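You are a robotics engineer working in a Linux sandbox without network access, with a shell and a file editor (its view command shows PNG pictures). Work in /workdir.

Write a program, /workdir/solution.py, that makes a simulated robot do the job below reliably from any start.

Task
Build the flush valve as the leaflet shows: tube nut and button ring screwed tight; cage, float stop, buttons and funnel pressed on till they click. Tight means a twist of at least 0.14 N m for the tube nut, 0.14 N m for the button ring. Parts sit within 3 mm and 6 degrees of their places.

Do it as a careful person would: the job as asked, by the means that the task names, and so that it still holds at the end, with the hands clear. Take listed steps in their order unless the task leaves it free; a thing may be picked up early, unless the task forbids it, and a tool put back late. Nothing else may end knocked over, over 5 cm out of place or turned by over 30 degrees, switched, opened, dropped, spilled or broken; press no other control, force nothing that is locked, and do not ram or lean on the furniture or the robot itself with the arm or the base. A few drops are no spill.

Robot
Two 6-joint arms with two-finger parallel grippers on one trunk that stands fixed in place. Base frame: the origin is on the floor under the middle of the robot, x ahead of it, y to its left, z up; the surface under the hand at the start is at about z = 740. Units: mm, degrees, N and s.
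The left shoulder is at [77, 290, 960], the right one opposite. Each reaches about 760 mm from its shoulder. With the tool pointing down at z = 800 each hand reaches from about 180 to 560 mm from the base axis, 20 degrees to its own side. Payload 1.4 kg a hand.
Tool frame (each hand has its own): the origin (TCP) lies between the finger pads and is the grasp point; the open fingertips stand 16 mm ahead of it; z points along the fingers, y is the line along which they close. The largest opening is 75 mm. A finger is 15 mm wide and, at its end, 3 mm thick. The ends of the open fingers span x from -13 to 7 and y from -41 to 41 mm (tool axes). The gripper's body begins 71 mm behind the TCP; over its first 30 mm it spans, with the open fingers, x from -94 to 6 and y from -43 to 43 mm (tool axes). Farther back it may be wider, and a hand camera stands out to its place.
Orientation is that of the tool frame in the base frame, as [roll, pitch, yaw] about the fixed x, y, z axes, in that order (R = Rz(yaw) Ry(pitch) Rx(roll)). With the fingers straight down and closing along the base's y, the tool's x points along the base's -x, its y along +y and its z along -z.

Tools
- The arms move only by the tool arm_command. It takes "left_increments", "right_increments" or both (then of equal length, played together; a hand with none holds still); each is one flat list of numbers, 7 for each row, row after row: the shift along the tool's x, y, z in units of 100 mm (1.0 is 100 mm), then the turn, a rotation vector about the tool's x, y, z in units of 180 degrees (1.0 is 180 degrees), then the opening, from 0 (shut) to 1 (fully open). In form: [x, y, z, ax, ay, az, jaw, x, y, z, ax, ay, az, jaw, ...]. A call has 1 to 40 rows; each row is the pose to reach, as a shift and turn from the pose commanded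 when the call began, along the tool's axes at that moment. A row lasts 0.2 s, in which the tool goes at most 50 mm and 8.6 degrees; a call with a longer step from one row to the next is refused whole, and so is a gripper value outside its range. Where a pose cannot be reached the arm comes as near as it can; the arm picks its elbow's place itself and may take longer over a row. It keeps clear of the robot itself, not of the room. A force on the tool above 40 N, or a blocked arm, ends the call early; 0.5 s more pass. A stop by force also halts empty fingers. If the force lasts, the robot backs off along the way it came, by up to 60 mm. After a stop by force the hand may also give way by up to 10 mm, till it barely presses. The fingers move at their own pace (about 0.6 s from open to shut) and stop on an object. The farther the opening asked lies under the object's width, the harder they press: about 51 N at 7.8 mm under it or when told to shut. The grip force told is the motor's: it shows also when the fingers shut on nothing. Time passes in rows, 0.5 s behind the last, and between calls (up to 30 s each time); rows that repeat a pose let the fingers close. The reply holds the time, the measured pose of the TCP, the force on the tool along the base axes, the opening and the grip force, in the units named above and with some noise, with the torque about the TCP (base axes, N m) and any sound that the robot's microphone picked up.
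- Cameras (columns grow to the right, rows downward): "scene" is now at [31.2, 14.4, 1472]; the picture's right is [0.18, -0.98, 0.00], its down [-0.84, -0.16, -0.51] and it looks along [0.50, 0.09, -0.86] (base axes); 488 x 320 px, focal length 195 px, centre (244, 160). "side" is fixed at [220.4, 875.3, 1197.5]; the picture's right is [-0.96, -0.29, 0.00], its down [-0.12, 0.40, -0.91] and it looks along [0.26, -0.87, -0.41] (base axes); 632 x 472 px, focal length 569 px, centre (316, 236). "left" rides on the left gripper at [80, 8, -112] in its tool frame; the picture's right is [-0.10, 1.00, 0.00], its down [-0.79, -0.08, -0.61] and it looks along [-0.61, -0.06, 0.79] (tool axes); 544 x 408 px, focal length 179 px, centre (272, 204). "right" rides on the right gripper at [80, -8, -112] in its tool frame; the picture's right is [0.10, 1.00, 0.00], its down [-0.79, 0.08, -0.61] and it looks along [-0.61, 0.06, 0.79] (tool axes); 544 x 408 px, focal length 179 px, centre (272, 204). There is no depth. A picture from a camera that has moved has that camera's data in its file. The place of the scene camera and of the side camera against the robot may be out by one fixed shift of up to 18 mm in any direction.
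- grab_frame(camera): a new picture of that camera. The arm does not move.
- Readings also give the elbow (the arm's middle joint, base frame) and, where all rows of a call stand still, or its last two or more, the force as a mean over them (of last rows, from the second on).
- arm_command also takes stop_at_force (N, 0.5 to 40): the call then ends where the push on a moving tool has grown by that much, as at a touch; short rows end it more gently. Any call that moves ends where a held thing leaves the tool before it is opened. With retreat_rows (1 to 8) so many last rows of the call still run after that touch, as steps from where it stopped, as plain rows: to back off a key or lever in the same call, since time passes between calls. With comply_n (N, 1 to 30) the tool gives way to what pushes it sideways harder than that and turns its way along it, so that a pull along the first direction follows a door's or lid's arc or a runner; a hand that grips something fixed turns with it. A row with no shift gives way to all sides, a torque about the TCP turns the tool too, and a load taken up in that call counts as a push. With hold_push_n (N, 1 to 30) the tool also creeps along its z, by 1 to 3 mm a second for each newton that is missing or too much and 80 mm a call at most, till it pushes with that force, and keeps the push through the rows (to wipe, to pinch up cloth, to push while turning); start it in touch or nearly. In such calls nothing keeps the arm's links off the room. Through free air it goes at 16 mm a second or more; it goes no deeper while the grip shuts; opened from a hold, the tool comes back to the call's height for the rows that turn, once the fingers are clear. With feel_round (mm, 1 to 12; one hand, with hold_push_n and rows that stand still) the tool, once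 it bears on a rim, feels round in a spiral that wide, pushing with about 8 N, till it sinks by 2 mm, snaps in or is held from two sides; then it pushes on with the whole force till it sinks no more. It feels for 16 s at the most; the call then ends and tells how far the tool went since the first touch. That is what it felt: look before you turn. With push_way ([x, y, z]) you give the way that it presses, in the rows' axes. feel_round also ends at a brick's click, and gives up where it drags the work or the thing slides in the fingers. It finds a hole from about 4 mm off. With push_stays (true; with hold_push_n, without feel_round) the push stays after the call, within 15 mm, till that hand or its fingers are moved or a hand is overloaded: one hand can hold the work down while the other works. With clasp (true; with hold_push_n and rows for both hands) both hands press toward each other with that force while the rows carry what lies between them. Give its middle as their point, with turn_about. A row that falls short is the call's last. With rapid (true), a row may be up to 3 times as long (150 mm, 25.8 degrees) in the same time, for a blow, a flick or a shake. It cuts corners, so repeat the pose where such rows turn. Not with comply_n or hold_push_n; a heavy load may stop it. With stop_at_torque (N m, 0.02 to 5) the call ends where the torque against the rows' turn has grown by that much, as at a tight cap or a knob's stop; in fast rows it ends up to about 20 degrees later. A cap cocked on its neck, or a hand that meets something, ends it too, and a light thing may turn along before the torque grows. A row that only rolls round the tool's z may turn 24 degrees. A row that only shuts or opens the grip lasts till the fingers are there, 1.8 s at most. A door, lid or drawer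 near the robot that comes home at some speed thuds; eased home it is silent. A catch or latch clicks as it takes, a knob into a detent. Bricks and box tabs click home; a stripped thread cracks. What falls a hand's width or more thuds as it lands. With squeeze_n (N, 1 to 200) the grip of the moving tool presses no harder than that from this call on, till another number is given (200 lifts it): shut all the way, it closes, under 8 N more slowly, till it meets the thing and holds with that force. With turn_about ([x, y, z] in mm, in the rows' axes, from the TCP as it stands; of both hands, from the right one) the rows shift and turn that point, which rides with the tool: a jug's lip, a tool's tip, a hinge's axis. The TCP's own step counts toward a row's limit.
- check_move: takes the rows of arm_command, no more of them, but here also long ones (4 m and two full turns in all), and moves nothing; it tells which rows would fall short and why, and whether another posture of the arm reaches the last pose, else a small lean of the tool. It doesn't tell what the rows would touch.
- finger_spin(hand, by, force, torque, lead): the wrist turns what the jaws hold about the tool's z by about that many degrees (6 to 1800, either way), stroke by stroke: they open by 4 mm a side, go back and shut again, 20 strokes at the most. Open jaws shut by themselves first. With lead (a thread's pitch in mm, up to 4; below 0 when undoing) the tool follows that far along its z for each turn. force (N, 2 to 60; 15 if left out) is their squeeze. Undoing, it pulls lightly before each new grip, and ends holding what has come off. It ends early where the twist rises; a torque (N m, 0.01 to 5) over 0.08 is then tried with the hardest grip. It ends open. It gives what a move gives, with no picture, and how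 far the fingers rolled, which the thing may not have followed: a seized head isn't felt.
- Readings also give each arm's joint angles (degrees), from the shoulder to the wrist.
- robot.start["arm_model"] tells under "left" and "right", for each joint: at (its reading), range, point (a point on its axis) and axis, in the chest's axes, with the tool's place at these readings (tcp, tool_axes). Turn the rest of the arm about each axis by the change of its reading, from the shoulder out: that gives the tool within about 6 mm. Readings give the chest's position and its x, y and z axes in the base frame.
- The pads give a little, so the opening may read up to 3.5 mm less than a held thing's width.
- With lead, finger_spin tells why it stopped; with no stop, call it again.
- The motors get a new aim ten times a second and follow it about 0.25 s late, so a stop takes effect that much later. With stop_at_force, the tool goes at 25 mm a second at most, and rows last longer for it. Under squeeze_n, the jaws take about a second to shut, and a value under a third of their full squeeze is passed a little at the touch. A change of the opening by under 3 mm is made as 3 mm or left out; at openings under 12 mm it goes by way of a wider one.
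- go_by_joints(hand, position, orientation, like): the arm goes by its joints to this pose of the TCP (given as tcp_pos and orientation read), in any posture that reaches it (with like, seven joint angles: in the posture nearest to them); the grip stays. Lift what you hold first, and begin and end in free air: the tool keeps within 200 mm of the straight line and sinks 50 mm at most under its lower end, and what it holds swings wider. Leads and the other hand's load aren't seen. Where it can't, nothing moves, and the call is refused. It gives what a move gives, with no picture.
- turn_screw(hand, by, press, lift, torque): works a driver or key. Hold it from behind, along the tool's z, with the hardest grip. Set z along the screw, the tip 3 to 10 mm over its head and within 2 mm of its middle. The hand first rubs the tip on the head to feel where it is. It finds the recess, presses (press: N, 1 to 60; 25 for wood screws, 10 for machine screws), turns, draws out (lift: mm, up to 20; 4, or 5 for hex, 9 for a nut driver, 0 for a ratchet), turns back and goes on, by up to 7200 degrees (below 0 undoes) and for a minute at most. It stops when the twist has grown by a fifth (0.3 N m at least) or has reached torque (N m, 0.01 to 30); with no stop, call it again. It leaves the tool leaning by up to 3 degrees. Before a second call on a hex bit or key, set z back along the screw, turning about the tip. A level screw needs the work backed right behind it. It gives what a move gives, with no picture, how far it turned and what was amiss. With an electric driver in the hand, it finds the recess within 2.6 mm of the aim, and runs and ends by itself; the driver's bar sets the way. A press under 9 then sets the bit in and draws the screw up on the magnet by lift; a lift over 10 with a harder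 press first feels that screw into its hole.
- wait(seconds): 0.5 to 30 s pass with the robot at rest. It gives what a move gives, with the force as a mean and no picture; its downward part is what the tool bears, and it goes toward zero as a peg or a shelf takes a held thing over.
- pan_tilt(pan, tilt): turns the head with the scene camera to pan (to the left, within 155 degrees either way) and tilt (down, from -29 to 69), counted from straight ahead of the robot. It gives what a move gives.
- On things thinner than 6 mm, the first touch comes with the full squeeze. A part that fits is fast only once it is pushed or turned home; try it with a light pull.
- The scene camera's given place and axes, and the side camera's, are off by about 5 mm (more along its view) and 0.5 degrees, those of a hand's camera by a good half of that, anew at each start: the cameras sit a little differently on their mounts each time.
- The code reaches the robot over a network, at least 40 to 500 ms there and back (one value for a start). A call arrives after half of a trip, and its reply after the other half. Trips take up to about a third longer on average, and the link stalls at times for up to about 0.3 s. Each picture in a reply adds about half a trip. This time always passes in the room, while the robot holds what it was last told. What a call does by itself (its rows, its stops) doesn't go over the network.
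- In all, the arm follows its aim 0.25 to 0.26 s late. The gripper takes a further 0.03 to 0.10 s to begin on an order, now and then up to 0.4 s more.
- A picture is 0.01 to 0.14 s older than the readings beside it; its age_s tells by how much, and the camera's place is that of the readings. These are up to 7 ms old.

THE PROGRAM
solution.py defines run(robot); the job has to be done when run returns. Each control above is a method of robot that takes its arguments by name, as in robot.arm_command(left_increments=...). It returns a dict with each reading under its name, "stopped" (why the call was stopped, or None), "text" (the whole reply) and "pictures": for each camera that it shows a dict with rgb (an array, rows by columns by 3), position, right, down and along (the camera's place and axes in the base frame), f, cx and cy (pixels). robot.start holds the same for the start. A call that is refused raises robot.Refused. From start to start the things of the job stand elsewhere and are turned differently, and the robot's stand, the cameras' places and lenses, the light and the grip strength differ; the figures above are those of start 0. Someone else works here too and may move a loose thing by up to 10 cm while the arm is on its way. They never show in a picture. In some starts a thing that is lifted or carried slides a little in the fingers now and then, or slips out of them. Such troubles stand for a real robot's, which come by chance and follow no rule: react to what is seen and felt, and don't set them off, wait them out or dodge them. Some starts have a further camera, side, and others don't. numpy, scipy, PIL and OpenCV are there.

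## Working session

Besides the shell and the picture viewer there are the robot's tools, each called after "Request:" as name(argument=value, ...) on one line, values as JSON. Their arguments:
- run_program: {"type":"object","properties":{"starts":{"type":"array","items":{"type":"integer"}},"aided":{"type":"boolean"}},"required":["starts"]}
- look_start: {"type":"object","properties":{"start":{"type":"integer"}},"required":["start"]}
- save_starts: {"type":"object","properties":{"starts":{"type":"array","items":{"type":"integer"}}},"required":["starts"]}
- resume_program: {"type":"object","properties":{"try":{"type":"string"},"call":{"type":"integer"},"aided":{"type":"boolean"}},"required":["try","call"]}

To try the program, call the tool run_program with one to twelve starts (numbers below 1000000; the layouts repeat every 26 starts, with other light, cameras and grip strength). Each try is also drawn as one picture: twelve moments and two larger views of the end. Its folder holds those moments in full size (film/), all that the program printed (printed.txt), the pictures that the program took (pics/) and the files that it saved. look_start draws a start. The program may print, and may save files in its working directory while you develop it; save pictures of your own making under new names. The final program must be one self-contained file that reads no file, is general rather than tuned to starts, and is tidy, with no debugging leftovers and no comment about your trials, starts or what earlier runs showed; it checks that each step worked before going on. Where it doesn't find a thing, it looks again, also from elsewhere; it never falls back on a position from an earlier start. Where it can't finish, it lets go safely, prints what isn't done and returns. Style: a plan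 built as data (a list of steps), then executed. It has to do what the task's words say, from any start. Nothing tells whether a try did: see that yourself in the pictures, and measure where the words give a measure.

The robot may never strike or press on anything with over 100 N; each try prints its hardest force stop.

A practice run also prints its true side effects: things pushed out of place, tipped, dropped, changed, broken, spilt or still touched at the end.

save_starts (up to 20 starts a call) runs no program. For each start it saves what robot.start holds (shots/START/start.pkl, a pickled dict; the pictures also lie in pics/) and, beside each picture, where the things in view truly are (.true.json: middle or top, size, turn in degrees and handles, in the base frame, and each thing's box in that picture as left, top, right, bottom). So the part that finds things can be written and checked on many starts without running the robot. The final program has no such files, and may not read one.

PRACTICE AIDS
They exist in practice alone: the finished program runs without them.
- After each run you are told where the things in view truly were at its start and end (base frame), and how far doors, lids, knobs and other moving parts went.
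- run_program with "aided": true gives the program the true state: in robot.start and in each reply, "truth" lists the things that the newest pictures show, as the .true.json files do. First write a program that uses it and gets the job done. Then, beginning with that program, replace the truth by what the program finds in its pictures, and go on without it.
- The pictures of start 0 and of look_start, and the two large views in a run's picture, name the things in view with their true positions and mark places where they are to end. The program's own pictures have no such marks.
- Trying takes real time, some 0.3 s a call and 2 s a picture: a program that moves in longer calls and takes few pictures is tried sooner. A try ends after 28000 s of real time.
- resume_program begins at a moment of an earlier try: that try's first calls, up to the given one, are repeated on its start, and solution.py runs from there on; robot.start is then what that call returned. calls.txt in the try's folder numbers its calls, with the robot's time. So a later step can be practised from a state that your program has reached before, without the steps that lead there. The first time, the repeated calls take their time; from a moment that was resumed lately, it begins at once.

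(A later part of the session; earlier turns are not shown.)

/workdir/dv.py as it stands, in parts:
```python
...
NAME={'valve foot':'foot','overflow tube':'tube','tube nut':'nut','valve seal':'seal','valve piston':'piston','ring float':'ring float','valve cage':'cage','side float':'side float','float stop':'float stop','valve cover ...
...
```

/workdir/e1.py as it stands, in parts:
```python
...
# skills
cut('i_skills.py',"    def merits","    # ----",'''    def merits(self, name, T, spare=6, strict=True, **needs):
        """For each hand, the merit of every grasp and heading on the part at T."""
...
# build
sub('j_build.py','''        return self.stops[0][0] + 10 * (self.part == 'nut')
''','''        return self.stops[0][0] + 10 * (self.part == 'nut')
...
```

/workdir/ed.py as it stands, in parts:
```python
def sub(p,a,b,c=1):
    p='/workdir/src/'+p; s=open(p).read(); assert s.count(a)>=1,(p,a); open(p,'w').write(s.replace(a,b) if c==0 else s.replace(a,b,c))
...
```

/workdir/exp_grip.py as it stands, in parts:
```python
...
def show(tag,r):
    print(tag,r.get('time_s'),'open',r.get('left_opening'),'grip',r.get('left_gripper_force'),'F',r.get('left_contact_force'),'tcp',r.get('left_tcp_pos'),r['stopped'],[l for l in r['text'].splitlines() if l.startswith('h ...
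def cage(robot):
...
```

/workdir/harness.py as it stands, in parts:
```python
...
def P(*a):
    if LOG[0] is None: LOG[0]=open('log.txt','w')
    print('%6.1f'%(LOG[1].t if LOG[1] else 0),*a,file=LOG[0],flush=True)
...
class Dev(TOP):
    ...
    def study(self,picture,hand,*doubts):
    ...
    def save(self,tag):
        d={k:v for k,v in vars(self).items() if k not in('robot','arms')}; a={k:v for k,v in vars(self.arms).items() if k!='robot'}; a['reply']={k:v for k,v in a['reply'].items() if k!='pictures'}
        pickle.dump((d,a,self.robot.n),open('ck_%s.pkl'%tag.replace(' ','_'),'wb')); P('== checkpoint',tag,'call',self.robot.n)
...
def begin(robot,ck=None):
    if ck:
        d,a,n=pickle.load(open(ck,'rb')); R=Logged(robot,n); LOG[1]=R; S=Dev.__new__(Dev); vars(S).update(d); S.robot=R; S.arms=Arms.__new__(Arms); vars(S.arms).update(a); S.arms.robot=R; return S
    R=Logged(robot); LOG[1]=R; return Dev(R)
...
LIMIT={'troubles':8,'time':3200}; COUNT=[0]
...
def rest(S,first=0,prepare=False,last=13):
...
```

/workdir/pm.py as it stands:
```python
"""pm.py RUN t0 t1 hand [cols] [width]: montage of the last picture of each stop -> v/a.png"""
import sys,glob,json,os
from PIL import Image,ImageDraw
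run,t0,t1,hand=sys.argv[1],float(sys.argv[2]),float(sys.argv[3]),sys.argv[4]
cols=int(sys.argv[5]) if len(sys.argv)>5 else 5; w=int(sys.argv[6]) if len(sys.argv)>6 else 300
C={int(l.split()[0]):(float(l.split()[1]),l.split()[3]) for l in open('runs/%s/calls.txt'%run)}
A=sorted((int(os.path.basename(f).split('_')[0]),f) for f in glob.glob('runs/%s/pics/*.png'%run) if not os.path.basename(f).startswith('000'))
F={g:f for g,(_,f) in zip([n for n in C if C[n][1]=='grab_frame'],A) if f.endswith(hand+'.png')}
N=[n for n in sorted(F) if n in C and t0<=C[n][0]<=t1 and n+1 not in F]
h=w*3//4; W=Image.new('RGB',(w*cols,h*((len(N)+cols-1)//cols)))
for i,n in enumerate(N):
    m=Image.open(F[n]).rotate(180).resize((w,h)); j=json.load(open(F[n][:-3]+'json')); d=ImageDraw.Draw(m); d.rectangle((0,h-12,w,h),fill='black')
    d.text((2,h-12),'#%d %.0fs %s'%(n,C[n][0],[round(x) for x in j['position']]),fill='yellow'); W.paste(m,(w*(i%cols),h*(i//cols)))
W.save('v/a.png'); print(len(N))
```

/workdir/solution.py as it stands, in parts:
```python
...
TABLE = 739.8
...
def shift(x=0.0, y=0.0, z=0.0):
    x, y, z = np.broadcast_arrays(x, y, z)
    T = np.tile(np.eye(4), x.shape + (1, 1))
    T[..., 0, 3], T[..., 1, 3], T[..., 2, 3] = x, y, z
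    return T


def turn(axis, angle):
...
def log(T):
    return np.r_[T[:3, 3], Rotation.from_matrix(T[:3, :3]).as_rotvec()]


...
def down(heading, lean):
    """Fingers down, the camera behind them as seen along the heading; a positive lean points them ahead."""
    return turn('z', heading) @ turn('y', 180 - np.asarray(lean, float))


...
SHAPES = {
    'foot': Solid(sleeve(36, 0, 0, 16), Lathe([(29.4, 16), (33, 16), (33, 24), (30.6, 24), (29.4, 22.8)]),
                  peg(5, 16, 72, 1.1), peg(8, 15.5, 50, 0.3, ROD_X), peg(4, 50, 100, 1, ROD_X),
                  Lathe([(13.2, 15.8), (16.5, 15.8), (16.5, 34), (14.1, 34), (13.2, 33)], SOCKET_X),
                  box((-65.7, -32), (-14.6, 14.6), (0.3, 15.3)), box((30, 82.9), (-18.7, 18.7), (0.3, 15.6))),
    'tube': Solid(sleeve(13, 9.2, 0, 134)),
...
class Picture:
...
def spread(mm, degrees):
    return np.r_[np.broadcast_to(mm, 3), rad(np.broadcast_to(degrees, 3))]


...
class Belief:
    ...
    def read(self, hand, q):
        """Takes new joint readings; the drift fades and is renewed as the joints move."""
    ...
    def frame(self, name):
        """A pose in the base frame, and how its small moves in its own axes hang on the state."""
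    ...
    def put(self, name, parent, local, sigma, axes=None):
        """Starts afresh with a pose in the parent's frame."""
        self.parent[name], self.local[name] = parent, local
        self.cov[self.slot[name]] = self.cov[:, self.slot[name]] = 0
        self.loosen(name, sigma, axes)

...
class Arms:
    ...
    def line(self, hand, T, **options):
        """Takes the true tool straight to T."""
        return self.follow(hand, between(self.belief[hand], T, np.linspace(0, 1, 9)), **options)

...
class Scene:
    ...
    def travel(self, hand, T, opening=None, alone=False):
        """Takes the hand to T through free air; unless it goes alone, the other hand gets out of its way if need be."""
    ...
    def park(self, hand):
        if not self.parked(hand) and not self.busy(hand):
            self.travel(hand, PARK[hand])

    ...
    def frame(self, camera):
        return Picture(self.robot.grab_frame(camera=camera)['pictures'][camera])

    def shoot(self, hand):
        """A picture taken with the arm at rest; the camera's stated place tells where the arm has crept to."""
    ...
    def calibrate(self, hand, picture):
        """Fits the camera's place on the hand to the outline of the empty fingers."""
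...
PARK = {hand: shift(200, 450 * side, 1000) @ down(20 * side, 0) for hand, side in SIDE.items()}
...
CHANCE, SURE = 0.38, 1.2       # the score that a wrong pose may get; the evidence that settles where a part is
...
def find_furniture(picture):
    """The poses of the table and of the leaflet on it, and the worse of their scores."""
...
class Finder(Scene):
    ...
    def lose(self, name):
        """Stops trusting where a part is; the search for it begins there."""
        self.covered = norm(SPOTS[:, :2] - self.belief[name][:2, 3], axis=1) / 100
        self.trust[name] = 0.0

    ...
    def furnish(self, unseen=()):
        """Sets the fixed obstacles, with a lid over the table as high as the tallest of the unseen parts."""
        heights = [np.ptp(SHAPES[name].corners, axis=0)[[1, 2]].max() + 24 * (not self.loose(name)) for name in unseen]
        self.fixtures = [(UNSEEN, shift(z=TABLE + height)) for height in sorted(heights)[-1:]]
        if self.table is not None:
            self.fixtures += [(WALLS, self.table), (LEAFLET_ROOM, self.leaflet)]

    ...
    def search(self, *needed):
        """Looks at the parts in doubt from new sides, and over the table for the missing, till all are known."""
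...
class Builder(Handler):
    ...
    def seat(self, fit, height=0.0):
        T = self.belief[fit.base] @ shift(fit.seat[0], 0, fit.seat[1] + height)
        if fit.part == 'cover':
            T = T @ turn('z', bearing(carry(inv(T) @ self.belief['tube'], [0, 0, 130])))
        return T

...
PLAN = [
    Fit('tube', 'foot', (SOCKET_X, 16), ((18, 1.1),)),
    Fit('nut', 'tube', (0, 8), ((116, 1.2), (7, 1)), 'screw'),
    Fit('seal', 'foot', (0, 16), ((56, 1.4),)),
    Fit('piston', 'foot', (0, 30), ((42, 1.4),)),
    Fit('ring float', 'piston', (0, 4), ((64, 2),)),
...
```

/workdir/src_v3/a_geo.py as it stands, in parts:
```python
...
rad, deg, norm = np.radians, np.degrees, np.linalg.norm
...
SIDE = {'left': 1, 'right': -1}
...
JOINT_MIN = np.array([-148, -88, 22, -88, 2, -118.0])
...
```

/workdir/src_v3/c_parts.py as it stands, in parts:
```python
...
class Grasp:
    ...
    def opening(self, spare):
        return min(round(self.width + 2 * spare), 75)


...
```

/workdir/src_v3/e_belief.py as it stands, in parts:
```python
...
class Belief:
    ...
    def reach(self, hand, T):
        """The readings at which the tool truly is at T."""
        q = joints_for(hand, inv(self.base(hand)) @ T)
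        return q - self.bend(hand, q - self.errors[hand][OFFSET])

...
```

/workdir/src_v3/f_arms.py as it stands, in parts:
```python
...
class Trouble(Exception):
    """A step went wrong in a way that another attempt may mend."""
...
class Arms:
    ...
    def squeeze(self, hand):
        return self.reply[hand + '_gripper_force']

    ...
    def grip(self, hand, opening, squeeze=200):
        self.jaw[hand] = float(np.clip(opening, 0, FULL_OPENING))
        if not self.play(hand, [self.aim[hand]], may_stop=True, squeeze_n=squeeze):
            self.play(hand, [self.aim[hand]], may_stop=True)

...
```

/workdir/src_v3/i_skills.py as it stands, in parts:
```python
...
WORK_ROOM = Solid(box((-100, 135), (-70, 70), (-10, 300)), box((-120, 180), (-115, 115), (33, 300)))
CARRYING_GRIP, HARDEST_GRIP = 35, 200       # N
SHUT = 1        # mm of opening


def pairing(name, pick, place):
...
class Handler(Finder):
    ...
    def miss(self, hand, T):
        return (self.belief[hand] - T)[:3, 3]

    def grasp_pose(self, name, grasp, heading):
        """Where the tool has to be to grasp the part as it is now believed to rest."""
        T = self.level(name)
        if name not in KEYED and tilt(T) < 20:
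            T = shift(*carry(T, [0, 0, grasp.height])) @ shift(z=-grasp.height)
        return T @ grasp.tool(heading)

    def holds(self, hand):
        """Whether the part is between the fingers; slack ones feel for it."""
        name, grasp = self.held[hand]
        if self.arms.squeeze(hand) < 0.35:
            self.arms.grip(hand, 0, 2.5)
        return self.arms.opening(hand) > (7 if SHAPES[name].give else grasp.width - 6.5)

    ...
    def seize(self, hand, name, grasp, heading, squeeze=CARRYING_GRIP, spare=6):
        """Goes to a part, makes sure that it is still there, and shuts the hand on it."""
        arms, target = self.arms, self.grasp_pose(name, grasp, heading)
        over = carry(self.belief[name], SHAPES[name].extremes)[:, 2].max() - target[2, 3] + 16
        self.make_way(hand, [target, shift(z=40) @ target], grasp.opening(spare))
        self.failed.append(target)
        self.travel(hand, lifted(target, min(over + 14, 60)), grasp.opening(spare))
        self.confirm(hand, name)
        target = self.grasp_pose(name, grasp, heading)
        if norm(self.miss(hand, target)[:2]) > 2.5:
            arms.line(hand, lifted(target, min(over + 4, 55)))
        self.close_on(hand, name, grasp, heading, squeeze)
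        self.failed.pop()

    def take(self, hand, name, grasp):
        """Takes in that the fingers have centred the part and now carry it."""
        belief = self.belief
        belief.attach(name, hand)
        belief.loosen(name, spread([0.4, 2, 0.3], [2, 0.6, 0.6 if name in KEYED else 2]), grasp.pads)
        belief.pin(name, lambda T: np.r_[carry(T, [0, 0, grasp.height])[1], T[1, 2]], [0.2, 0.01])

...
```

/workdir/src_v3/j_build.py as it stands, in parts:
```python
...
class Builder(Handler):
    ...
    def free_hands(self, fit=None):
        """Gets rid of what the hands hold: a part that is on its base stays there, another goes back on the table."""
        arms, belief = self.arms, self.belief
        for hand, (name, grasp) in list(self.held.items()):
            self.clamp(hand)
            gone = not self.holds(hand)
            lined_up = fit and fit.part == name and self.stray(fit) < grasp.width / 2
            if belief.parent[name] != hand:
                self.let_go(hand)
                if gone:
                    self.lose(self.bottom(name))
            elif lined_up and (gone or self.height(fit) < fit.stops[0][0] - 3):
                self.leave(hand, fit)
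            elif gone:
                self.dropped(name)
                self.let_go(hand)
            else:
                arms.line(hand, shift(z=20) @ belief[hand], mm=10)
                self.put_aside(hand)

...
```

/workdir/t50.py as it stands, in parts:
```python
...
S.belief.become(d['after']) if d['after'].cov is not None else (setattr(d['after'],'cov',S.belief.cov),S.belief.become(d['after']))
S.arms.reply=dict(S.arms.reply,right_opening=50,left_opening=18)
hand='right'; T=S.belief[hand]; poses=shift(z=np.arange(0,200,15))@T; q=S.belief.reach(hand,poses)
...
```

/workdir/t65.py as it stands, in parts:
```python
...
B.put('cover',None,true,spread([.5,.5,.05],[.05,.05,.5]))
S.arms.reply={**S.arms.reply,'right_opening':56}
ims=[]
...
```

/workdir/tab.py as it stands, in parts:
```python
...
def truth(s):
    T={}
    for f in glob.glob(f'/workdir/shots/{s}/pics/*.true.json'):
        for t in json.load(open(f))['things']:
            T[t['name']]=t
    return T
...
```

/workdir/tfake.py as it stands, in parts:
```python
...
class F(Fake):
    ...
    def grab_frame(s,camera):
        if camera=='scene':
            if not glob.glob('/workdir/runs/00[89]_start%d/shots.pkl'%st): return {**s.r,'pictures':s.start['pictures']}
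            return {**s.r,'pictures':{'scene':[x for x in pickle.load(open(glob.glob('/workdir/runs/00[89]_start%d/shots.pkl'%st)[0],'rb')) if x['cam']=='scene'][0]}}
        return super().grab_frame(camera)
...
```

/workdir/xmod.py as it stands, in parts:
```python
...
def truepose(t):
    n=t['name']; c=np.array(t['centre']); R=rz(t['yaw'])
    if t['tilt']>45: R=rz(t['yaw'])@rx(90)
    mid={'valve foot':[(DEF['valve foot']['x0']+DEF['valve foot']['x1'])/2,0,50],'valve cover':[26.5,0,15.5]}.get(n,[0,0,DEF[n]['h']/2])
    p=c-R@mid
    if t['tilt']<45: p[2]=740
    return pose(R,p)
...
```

View /workdir/v/a.png

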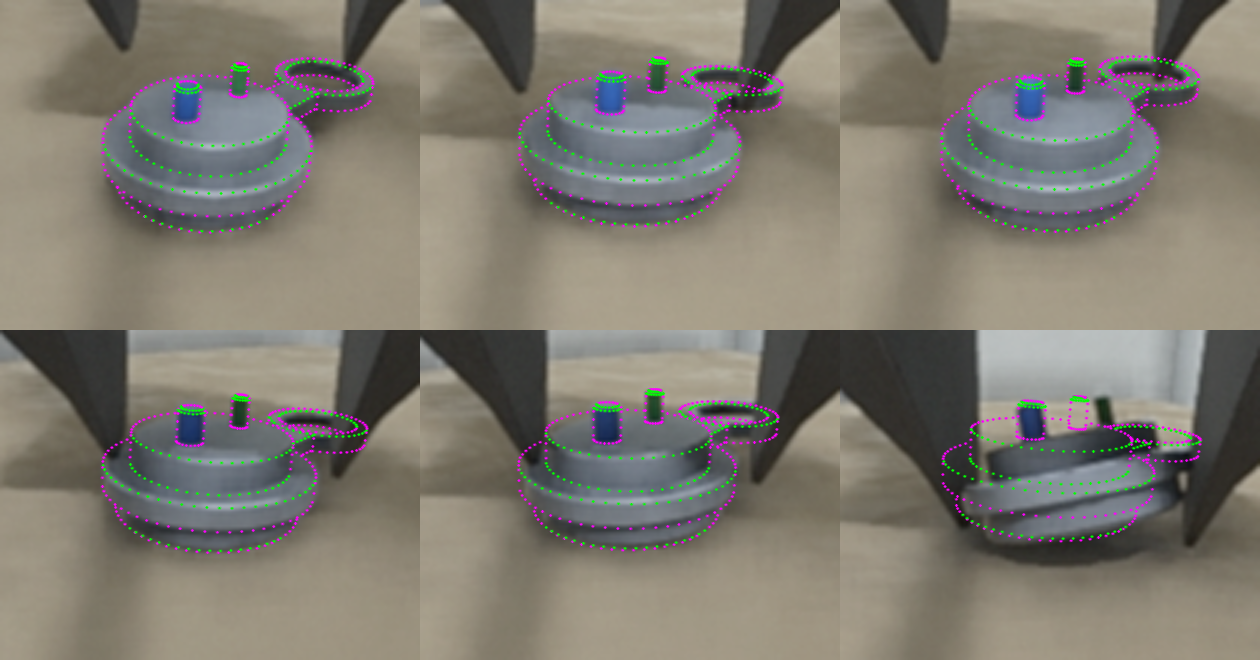

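```bash
cd /workdir && python3 - <<'E'
from ed import *
sub('i_skills.py', """        target = self.grasp_pose(name, grasp, heading)
        if norm(self.miss(hand, target)[:2]) > 2.5:
""", """        target = self.grasp_pose(name, grasp, heading)
        if self.whim < 1 and self.belief.reach(hand, target)[ELBOW] < JOINT_MIN[ELBOW] + 5:
            raise Trouble('the %s is too far off for that grasp' % name)
        if norm(self.miss(hand, target)[:2]) > 2.5:
""")
sub('i_skills.py', """SHUT = 1        # mm of opening
""", """SHUT = 1        # mm of opening
ELBOW = 2       # the joint that ends an arm's reach; near its limit the hand no longer follows small corrections
""")
sub('j_build.py', """        arms, belief = self.arms, self.belief
        for hand, (name, grasp) in list(self.held.items()):
""", """        arms, belief = self.arms, self.belief
        for hand in SIDE:
            self.unwedge(hand)
        for hand, (name, grasp) in list(self.held.items()):
""")
sub('i_skills.py', """    def take(self, hand, name, grasp):
""", """    def unwedge(self, hand):
        \"\"\"Opens fingers that should be empty, but are pressed apart by something that has got caught between them.\"\"\"
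        arms = self.arms
        if hand not in self.held and arms.squeeze(hand) > SLACK and arms.opening(hand) > 5:
            arms.grip(hand, arms.opening(hand) + 10)

    def take(self, hand, name, grasp):
""")
sub('i_skills.py', "if self.arms.squeeze(hand) < 0.35:", "if self.arms.squeeze(hand) < SLACK:")
sub('i_skills.py', "CARRYING_GRIP, HARDEST_GRIP = 35, 200       # N", "SLACK, CARRYING_GRIP, HARDEST_GRIP = 0.35, 35, 200      # N")
E
python3 -c "import dv"; sed -n 1,96p harness.py | cut -c1-240; grep -n "^def rest" -A16 harness.py | cut -c1-240; cat exp_full.py
```

```text
"""dev harness: logging, overlays, checkpoints"""
from dv import *
import traceback,functools,tab
KNOWN=tuple([h+'_'+k+':' for h in SIDE for k in 'tcp_pos,orientation,contact_force,mean force,ft_torque,opening,gripper_force,joint angles,elbow'.split(',')]+['time_s','chest ','head pan','stops so far'])
INJECT={}; VICTIMS=set()
class Logged:
    def __init__(s,robot,n=0): s.r=robot; s.n=n; s.start=robot.start; s.Refused=robot.Refused; s.t=0; s.truth={}; s.last=robot.start
    def __getattr__(s,k):
        if k.startswith('__') or k=='r': raise AttributeError(k)
        f=getattr(s.r,k)
        def g(**a):
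            hit=False
            if k=='arm_command' and INJECT.get('hand') and len(a.get(INJECT['hand']+'_increments',[]))>=7*INJECT['rows']:
                key=INJECT.pop('hand')+'_increments'; R=np.reshape(a[key],(-1,7)); R=R[:max(3,int(round(INJECT['at']*len(R))))]; R[-2:,6]=min(1,(INJECT['width']+14)/75); a[key]=R.ravel().tolist(); hit=True
            s.n+=1; r=f(**a)
            if hit: r=dict(r); r['stopped']='INJECTED: the held thing left the tool'
            pass; s.t=r.get('time_s',s.t); s.last=r
            if r.get('truth'): s.truth={NAME.get(t['name'],t['name']):t for t in r['truth']}
            extra=[l for l in r['text'].split('\n') if l.strip() and not l.startswith(KNOWN) and 'joints allow' not in l and l!=r['stopped']]
            if k!='grab_frame':
                h='left' if 'left_increments' in a or a.get('hand')=='left' else 'right'
                o={x:y for x,y in a.items() if 'incr' not in x}
                P('    #%d %s %s rows %d'%(s.n,k[:3],h[0],len(a.get(h+'_increments',[]))//7),o or '',ns(r.get(h+'_tcp_pos'),1),'F',ns(r.get(h+'_mean force') or r.get(h+'_contact_force'),0),'M',ns(r.get(h+'_ft_torque'),2),'jaw',r.get(h+'_ope
            return r
        return g
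LOG=[None,None]
def ns(v,d): return ' '.join('%.*f'%(d,x) for x in v)
def P(*a):
    if LOG[0] is None: LOG[0]=open('log.txt','w')
    print('%6.1f'%(LOG[1].t if LOG[1] else 0),*a,file=LOG[0],flush=True)
def short(v):
    if isinstance(v,np.ndarray) and v.shape==(4,4): return 'T(%.0f,%.0f,%.0f;yaw %.0f tilt %.0f)'%(*v[:3,3],bearing(v[:2,0]),tilt(v))
    if isinstance(v,np.ndarray) and v.ndim==3: return 'poses'
    if isinstance(v,np.ndarray) and v.ndim==1 and len(v)>3: return '[%.0f..%.0f]'%(v[0],v[-1])
    if isinstance(v,Fit): return v.part
    if isinstance(v,Grasp): return 'G(h%g l%g)'%(v.height,v.lean)
    if isinstance(v,(tuple,list)): return '('+','.join(short(x) for x in v)[:150]+')'
    if callable(v) or isinstance(v,dict): return '.'
    if isinstance(v,float): return '%.2f'%v
    return str(v)
def traced(cls,names):
    for n in names:
        if not hasattr(cls,n): continue
        def mk(n,f):
            @functools.wraps(f)
            def g(self,*a,**k):
                t=time.process_time(); P('>',n,*map(short,a)); r=f(self,*a,**k)
                if r is not None or time.process_time()-t>3: P('<',n,short(r),'cpu %.1f'%(time.process_time()-t))
                return r
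            return g
        setattr(cls,n,mk(n,getattr(cls,n)))
TOP=[c for c in vars(core).values() if isinstance(c,type) and issubclass(c,Scene)][-1]
RNG=np.random.default_rng(abs(hash(os.getcwd()))%999)
class Dev(TOP):
    focus=None
    def study(self,picture,hand,*doubts):
        t=time.process_time(); before=self.belief.copy(); R=super().study(picture,hand,*doubts); B=self.belief; n=self.robot.n
        os.makedirs('ov',exist_ok=True)
        P('  look',hand[0],'#%d'%n,' '.join('%s%s:%d'%(k[:2],k[-2:],100*q) for k,(e,q) in R.items()),'cpu %.1f'%(time.process_time()-t))
        f=doubts[0][0] if doubts else None
        f=self.focus.part if self.focus and (f=='foot' or f is None) else f
        if f in B:
            extra=''
            if self.focus and self.focus.part==f and norm(self.offset(self.focus)[:2,3])<15:
                O=self.offset(self.focus); extra='seat off %s tilt %s'%(O[:3,3].round(2),deg(O[:2,2]).round(1))
            if B.parent[f] in SIDE: extra+=' in hand %s'%B.local[f][:3,3].round(1)
            P('      ',f,short(B[f]),'moved',(B[f]-before[f])[:3,3].round(1) if f in before else '',extra,'| foot',short(B['foot']) if 'foot' in B else '')
        pickle.dump(dict(shot=dict(f=picture.focal,cx=picture.centre[0]+.5,cy=picture.centre[1]+.5,rgb=picture.rgb.astype(np.uint8),right=picture.stated[:3,0],down=picture.stated[:3,1],along=picture.stated[:3,2],position=picture.stated[:3,3
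            hand=hand,focus=f,before=small(before),after=small(B,0),doubts=doubts,openings={h:self.arms.opening(h) for h in SIDE},truth=self.robot.truth,rating={k:q for k,(e,q) in R.items()}),open('ov/%04d.pkl'%n,'wb'))
        return R
    def route(self,hand,goal):
        t=time.process_time(); r=super().route(hand,goal)
        if r is None: P('NOROUTE',hand,'start',why(self,hand,self.arms.joints(hand)),'goal',goal.round(),why(self,hand,goal))
        elif time.process_time()-t>2: P('slow route %.1f'%(time.process_time()-t),len(r))
        return r
    def carry_to(self,hand,T):
        name,g=self.held[hand]
        if name in VICTIMS:
            VICTIMS.discard(name); INJECT.update(hand=hand,rows=6,at=RNG.uniform(.15,.95),width=g.width); builtins.print('%.0f drop'%self.robot.t,name,'%.2f'%INJECT['at'])
        super().carry_to(hand,T); INJECT.pop('hand',None)
    def search(self,*a):
        u=self.unsure(); super().search(*a)
        for n in u:
            t=self.robot.truth.get(n)
            P('FOUND',n,short(self.belief[n]) if n in self.belief else None,'trust %.1f'%self.trust[n],'TRUE',t and (t['centre'],t.get('tilt')))
    def save(self,tag):
        d={k:v for k,v in vars(self).items() if k not in('robot','arms')}; a={k:v for k,v in vars(self.arms).items() if k!='robot'}; a['reply']={k:v for k,v in a['reply'].items() if k!='pictures'}
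        pickle.dump((d,a,self.robot.n),open('ck_%s.pkl'%tag.replace(' ','_'),'wb')); P('== checkpoint',tag,'call',self.robot.n)
def small(B,cov=1):
    B=B.copy(); B.cov=B.cov if cov else None; return B
traced(Dev,'tumble look_on_base relocate hover mount twist hollowness check_ends free_hands attempt prepare lose lower put_aside fetch next_move pick put_down move travel watch bring_on press leave screw stroke choose_site close_on park sur
def begin(robot,ck=None):
    if ck:
        d,a,n=pickle.load(open(ck,'rb')); R=Logged(robot,n); LOG[1]=R; S=Dev.__new__(Dev); vars(S).update(d); S.robot=R; S.arms=Arms.__new__(Arms); vars(S.arms).update(a); S.arms.robot=R; return S
    R=Logged(robot); LOG[1]=R; return Dev(R)
def number(): return int(os.getcwd().split('start')[-1])
151:def rest(S,first=0,prepare=False,last=13):
152-    undone,fit=list(PLAN[first:last]),None
153-    if not prepare or S.attempt(S.prepare):
154-        if prepare: S.save('foot')
155-        for fit in PLAN[first:last]:
156-            S.focus=fit; ok=S.attempt(S.mount,fit); S.save(fit.part)
157-            if ok: undone.remove(fit)
158-            elif S.belief.parent.get(fit.part)!=fit.base: break
159-    S.withdraw(fit); core.print('UNDONE',[f.part for f in undone],'calls',S.robot.n,'cpu %.0f'%time.process_time())
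import sys; sys.path.insert(0,'/workdir')
from harness import *
def run(robot):
    S=begin(robot)
    try:
        if S.attempt(S.survey): S.save('survey'); rest(S,0,True)
    except Exception: S.save('fail'); P(traceback.format_exc()); print(traceback.format_exc()[-200:])
```

```bash
cd /workdir && python3 pm.py 046_start146 590 692 left 6 210 && cp v/a.png v/slip146b.png
```

```text
15
```

View /workdir/v/slip146b.png

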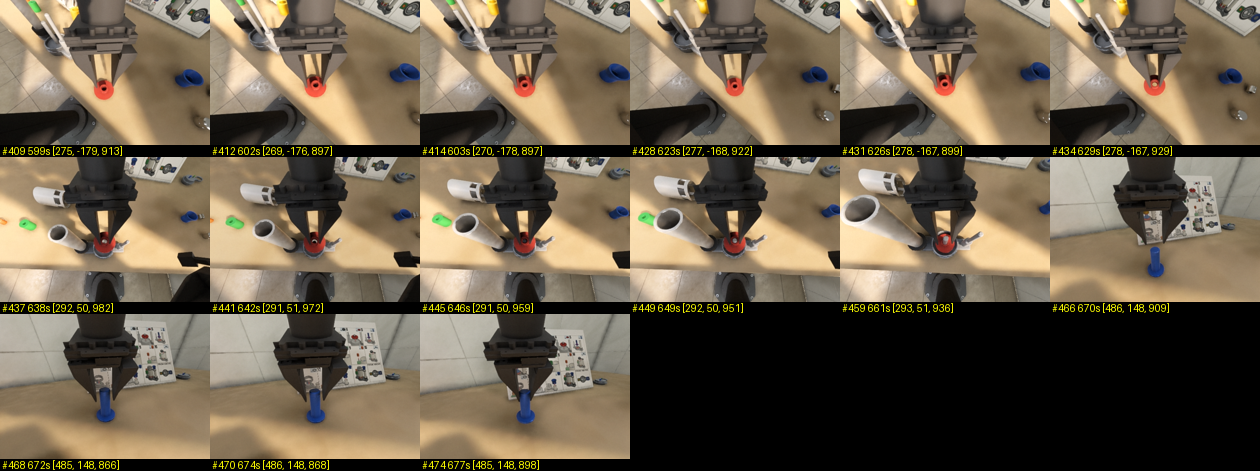

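```bash
cd /workdir && cat > exp_wedge.py <<'E'
import sys; sys.path.insert(0,'/workdir')
from harness import *
def run(robot):
    keys=('right_opening','right_gripper_force','right_tcp_pos','right_contact_force','left_opening','left_gripper_force')
    builtins.print({k:robot.start[k] for k in keys})
    a=robot.grab_frame(camera='left'); b=robot.grab_frame(camera='right')
    builtins.print([(r['right_opening'],r['right_gripper_force']) for r in (a,b)])
    class R:
        start={**b,'pictures':{**a['pictures'],**b['pictures']}}; Refused=robot.Refused
        def __getattr__(s,k): return getattr(robot,k)
    S=begin(R()); B=S.belief; LIMIT.update(troubles=9,time=2400)
    try:
        for n,t in tab.truth(16).items():
            if n in NAME: B.put(NAME[n],None,truepose(t),spread([1,1,.1],[.1,.1,1]) if t['tilt']<45 else spread([1,1,.5],[2,2,2]))
        T=shift(332,59,790)@turn('z',94)@shift(*-SHAPES['foot'].middle); T[2,3]=TABLE
        B.put('foot',None,T,spread([1,1,.1],[.1,.1,1])); S.site=T
        for f in PLAN[:8]: B.put(f.part,f.base,shift(f.seat[0],0,f.seat[1]),spread([.4,.4,.1],[.3,.3,0])); S.fast.add(f.part)
        for h in SIDE: S.calibrate(h,Picture(R.start['pictures'][h]))
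        for n in SHAPES: S.trust[n]=SURE+.9
        for h in SIDE: S.unwedge(h)
        builtins.print('after',S.arms.opening('right'),S.arms.squeeze('right')); S.frame('right')
        S.arms.line('right',shift(-20,0,70)@B['right'],mm=15); S.frame('right')
        for h in SIDE: S.travel(h,PARK[h])
        S.table,S.leaflet,sc=find_furniture(S.frame('scene')); S.furnish()
        for h in SIDE:
            s=SIDE[h]
            for x,y,z,hd,ln in [(300,280,940,-10,0),(400,120,980,-10,25)]:
                S.travel(h,shift(x,y*s,z)@down(hd*s,ln)); pic=S.shoot(h); S.calibrate(h,pic); S.study(pic,h)
            S.park(h)
        S.lose('cover'); rest(S,8,False,11)
    except Exception: S.save('fail'); P(traceback.format_exc()); print(traceback.format_exc()[-300:])
E
grep -n "LIMIT\|import builtins" harness.py | cut -c1-220; python3 - <<'E'
import sys,os; sys.path.insert(0,'/workdir'); os.makedirs('/tmp/fk/x_start16',exist_ok=True); os.chdir('/tmp/fk/x_start16')
sys.argv=['x','16']; src=open('/workdir/tfake.py').read().rsplit('\n',2)[0]; exec(src)
import exp_wedge; exp_wedge.run(F(16))
E
cp exp_wedge.py solution.py
```

```text
132:import builtins
134:LIMIT={'troubles':8,'time':3200}; COUNT=[0]
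137:    if a[0]=='Trouble:' and (COUNT[0]>LIMIT['troubles'] or LOG[1].t>LIMIT['time']): raise Abort()
{'right_opening': 75.1, 'right_gripper_force': 0.0, 'right_tcp_pos': [244.9, -482.9, 1018.8], 'right_contact_force': [-0.3, 0.0, 0.8], 'left_opening': 75.1, 'left_gripper_force': 0.1}
[(75.1, 0.0), (75.1, 0.0)]
after 75.1 0.0
143 Trouble: cannot find the cover
260 Trouble: cannot find the cover
388 Trouble: cannot find the cover
516 Trouble: cannot find the cover
657 Trouble: cannot find the cover
819 Trouble: cannot find the cover
931 Trouble: cannot find the cover
1062 Trouble: cannot find the cover
1191 Trouble: cannot find the cover
1315 Trouble: cannot find the cover
trouble)
    ~~~~~^^^^^^^^^^^^^^^^^^^^^
  File "/workdir/harness.py", line 137, in _print
    if a[0]=='Trouble:' and (COUNT[0]>LIMIT['troubles'] or LOG[1].t>LIMIT['time']): raise Abort()
                                                                                    ^^^^^^^^^^^^^
harness.Abort
```

Request:
resume_program(try="047_start172", call=742, aided=true)

```text
start 172: the program crashed; ended at 994 s after 2 calls; force stops 0; side effects: valve cover is still touched; picture: runs/048_start172/film.png
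truly, at the start (base frame, mm): valve foot middle [566.0, -59.0, 790.0], turned -91.0 degrees; valve seal middle [313.0, -8.0, 747.0], turned 174.0 degrees; valve piston middle [601.0, 108.0, 774.0], turned 168.0 degrees; ring float middle [472.0, 128.0, 755.0], turned 70.0 degrees; overflow tube middle [635.0, -242.0, 807.0], turned -76.0 degrees; side float middle [394.0, 307.0, 754.0], turned -145.0 degrees; valve cover middle [695.0, -396.0, 755.0], turned -77.0 degrees; tube nut middle [429.0, -210.0, 747.0], turned 8.0 degrees; valve cage middle [504.0, 239.0, 768.0], turned 173.0 degrees; float stop middle [405.0, 407.0, 748.0], turned -131.0 degrees; button ring middle [436.0, -465.0, 747.0], turned 136.0 degrees; large flush button middle [389.0, -344.0, 749.0], turned 149.0 degrees; small flush button middle [475.0, -356.0, 747.0], turned -177.0 degrees; overflow funnel middle [463.0, -289.0, 753.0], turned 127.0 degrees
truly, at the end (base frame, mm): valve foot middle [332.0, 59.0, 790.0], turned 94.0 degrees; valve seal middle [333.0, 50.0, 763.0], turned -64.0 degrees; valve piston middle [332.0, 51.0, 804.0], turned 93.0 degrees; ring float middle [332.0, 51.0, 789.0], turned -13.0 degrees; overflow tube middle [328.0, 114.0, 823.0], turned -52.0 degrees; side float middle [336.0, 1.0, 804.0], turned 90.0 degrees; valve cover middle [673.0, -386.0, 766.0], turned -100.0 degrees; tube nut middle [328.0, 114.0, 772.0], turned 73.0 degrees; valve cage middle [332.0, 50.0, 806.0], turned 34.0 degrees; float stop middle [336.0, 1.0, 837.0], turned 71.0 degrees; button ring middle [436.0, -465.0, 747.0], turned 136.0 degrees; large flush button middle [389.0, -344.0, 749.0], turned 149.0 degrees; small flush button middle [475.0, -356.0, 747.0], turned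 -177.0 degrees; overflow funnel middle [463.0, -289.0, 753.0], turned 127.0 degrees; leaflet middle [793.0, -87.0, 873.0], turned -98.0 degrees
{'right_opening': 56.3, 'right_gripper_force': 0.7, 'right_tcp_pos': [682.5, -356.1, 760.9], 'right_contact_force': [-2.3, 0.8, 10.5], 'left_opening': 23.9, 'left_gripper_force': 0.1}
Traceback (most recent call last):
  File "solution.py", line 7, in run
    builtins.print([(r['right_opening'],r['right_gripper_force']) for r in (a,b)])
                     ~^^^^^^^^^^^^^^^^^
KeyError: 'right_opening'
```

```bash
cd /workdir && sed -i "/builtins.print(\[(r\['right_opening'\]/d; s/start={\*\*b,'pictures'/start={**robot.start,'pictures'/" exp_wedge.py && cp exp_wedge.py solution.py && python3 - <<'E'
import glob,re,numpy as np
# free-finger force readings in earlier logs: moves with the jaw open before a grasp
v=[]
for f in glob.glob('/workdir/runs/03[5-9]_start*/log.txt')+glob.glob('/workdir/runs/04[0-2]_start*/log.txt'):
    L=open(f).read().splitlines(); on=False
    for i,l in enumerate(L):
        if '> close_on' in l:
            for m in L[i+1:i+3]:
                g=re.search(r'#\d+ arm .*jaw ([\d.]+) ([-\d.]+)',m)
                if g: v.append(float(g.group(2))); break
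v=np.array(v); print(len(v),np.unique(v,return_counts=True))
E
```

```text
469 (array([0. , 0.1, 0.2, 1. ]), array([220, 218,  30,   1]))
```

Request:
resume_program(try="047_start172", call=742, aided=true)

```text
start 172: the program ran to its end; ended at 1003 s after 9 calls; force stops 0; side effects: none; picture: runs/049_start172/film.png
truly, at the start (base frame, mm): valve foot middle [566.0, -59.0, 790.0], turned -91.0 degrees; valve seal middle [313.0, -8.0, 747.0], turned 174.0 degrees; valve piston middle [601.0, 108.0, 774.0], turned 168.0 degrees; ring float middle [472.0, 128.0, 755.0], turned 70.0 degrees; overflow tube middle [635.0, -242.0, 807.0], turned -76.0 degrees; side float middle [394.0, 307.0, 754.0], turned -145.0 degrees; valve cover middle [695.0, -396.0, 755.0], turned -77.0 degrees; tube nut middle [429.0, -210.0, 747.0], turned 8.0 degrees; valve cage middle [504.0, 239.0, 768.0], turned 173.0 degrees; float stop middle [405.0, 407.0, 748.0], turned -131.0 degrees; button ring middle [436.0, -465.0, 747.0], turned 136.0 degrees; large flush button middle [389.0, -344.0, 749.0], turned 149.0 degrees; small flush button middle [475.0, -356.0, 747.0], turned -177.0 degrees; overflow funnel middle [463.0, -289.0, 753.0], turned 127.0 degrees
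truly, at the end (base frame, mm): valve foot middle [332.0, 59.0, 790.0], turned 94.0 degrees; valve seal middle [333.0, 50.0, 763.0], turned -64.0 degrees; valve piston middle [332.0, 51.0, 804.0], turned 93.0 degrees; ring float middle [332.0, 51.0, 789.0], turned -13.0 degrees; overflow tube middle [328.0, 114.0, 823.0], turned -52.0 degrees; side float middle [336.0, 1.0, 804.0], turned 90.0 degrees; valve cover middle [661.0, -404.0, 755.0], turned -29.0 degrees; tube nut middle [328.0, 114.0, 772.0], turned 73.0 degrees; valve cage middle [332.0, 50.0, 806.0], turned 34.0 degrees; float stop middle [336.0, 1.0, 837.0], turned 71.0 degrees; button ring middle [436.0, -465.0, 747.0], turned 136.0 degrees; large flush button middle [389.0, -344.0, 749.0], turned 149.0 degrees; small flush button middle [475.0, -356.0, 747.0], turned -177.0 degrees; overflow funnel middle [463.0, -289.0, 753.0], turned 127.0 degrees
{'right_opening': 56.3, 'right_gripper_force': 1.1, 'right_tcp_pos': [682.5, -356.0, 761.1], 'right_contact_force': [-2.1, 0.4, 9.4], 'left_opening': 23.9, 'left_gripper_force': 0.1}
after 66.1 0.1
  ~^^^^^^^^^^^^^
  File "/workdir/core.py", line 1334, in travel
    arms.sweep(hand, way)
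    ~~~~~~~~~~^^^^^^^^^^^
  File "/workdir/core.py", line 1130, in sweep
    raise NoWay(self.reply['stopped'] or 'the %s hand falls short on its way' % hand)
core.NoWay: the right hand falls short on its way
```

```bash
cd /workdir && cut -c1-260 runs/049_start172/log.txt | head -30; python3 - <<'E'
s=open('/workdir/exp_wedge.py').read()
s=s.replace("        for h in SIDE: S.travel(h,PARK[h])\n","        for h in ('right','right','right','left','left'):\n            with suppress(NoWay): S.park(h)\n")
open('/workdir/exp_wedge.py','w').write(s)
E
cp exp_wedge.py solution.py
```

```text
 995.4     #1 arm r rows 1 {'squeeze_n': 200} 679.0 -358.7 761.3 F -8 1 14 M 0.43 -0.41 0.15 jaw 66.1 0.1  
 997.7     #3 arm r rows 7  629.3 -359.1 771.6 F 8 1 1 M -0.02 0.00 -0.07 jaw 66.4 0.0  
 997.7 > travel left T(200,450,1000;yaw -160 tilt 180)
 999.2     #5 arm l rows 2  199.6 451.2 999.3 F 0 -0 -0 M -0.02 0.01 0.01 jaw 23.9 0.0  
 999.2 > travel right T(200,-450,1000;yaw 160 tilt 180)
1000.1     #6 arm r rows 2  640.5 -358.1 786.2 F -5 -0 5 M 0.05 -0.22 -0.01 jaw 66.4 0.2  right hand out of reach, approached as far as the arm can: row 1 (row 1: the arm can't take that pose from this posture; short by 9.0 mm and 2.0 degrees)
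1003.2     #7 arm r rows 16  326.6 -501.4 1003.4 F 5 -2 2 M -0.03 -0.04 -0.03 jaw 66.4 0.0  right hand out of reach, approached as far as the arm can: row 12 (row 12: joint 4 at its end (1 is at the shoulder); short by 30.0 mm and 3.0 degrees)
1003.2 == checkpoint fail call 7
1003.2 Traceback (most recent call last):
  File "solution.py", line 22, in run
    for h in SIDE: S.travel(h,PARK[h])
                   ~~~~~~~~^^^^^^^^^^^
  File "/workdir/harness.py", line 47, in g
    t=time.process_time(); P('>',n,*map(short,a)); r=f(self,*a,**k)
                                                     ~^^^^^^^^^^^^^
  File "/workdir/core.py", line 1334, in travel
    arms.sweep(hand, way)
    ~~~~~~~~~~^^^^^^^^^^^
  File "/workdir/core.py", line 1130, in sweep
    raise NoWay(self.reply['stopped'] or 'the %s hand falls short on its way' % hand)
core.NoWay: the right hand falls short on its way
```

Request:
resume_program(try="047_start172", call=742, aided=true)

```text
start 172: the program ran to its end; ended at 1612 s after 422 calls; force stops 0; side effects: none; picture: runs/050_start172/film.png
truly, at the start (base frame, mm): valve foot middle [566.0, -59.0, 790.0], turned -91.0 degrees; valve seal middle [313.0, -8.0, 747.0], turned 174.0 degrees; valve piston middle [601.0, 108.0, 774.0], turned 168.0 degrees; ring float middle [472.0, 128.0, 755.0], turned 70.0 degrees; overflow tube middle [635.0, -242.0, 807.0], turned -76.0 degrees; side float middle [394.0, 307.0, 754.0], turned -145.0 degrees; valve cover middle [695.0, -396.0, 755.0], turned -77.0 degrees; tube nut middle [429.0, -210.0, 747.0], turned 8.0 degrees; valve cage middle [504.0, 239.0, 768.0], turned 173.0 degrees; float stop middle [405.0, 407.0, 748.0], turned -131.0 degrees; button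 ring middle [436.0, -465.0, 747.0], turned 136.0 degrees; large flush button middle [389.0, -344.0, 749.0], turned 149.0 degrees; small flush button middle [475.0, -356.0, 747.0], turned -177.0 degrees; overflow funnel middle [463.0, -289.0, 753.0], turned 127.0 degrees
truly, at the end (base frame, mm): valve foot middle [334.0, 60.0, 790.0], turned 90.0 degrees; valve seal middle [334.0, 51.0, 763.0], turned -68.0 degrees; ring float middle [334.0, 52.0, 789.0], turned -17.0 degrees; overflow tube middle [337.0, 115.0, 823.0], turned -45.0 degrees; side float middle [334.0, 1.0, 804.0], turned 86.0 degrees; valve cover middle [336.0, 78.0, 864.0], turned 84.0 degrees; tube nut middle [334.0, 115.0, 772.0], turned 69.0 degrees; valve cage middle [334.0, 51.0, 806.0], turned 24.0 degrees; float stop middle [333.0, 1.0, 837.0], turned 67.0 degrees; button ring middle [333.0, 52.0, 870.0], turned -164.0 degrees; large flush button middle [389.0, -344.0, 749.0], turned 149.0 degrees; small flush button middle [334.0, 63.0, 880.0], turned -61.0 degrees; overflow funnel middle [463.0, -289.0, 753.0], turned 127.0 degrees
{'right_opening': 56.3, 'right_gripper_force': 1.1, 'right_tcp_pos': [682.5, -356.0, 761.1], 'right_contact_force': [-2.1, 0.4, 9.4], 'left_opening': 23.9, 'left_gripper_force': 0.1}
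after 66.1 0.1
1057 Trouble: the right hand does not get round the cover
1074 Trouble: the right hand does not get round the cover
1096 Trouble: stopped in row 4 (right hand): the held thing left the tool; the commanded pose is now the measured one
1465 The button ring is tight at 0.38 N m.
1595 The small button has clicked.
1612 UNDONE [] calls 420 cpu 77
```

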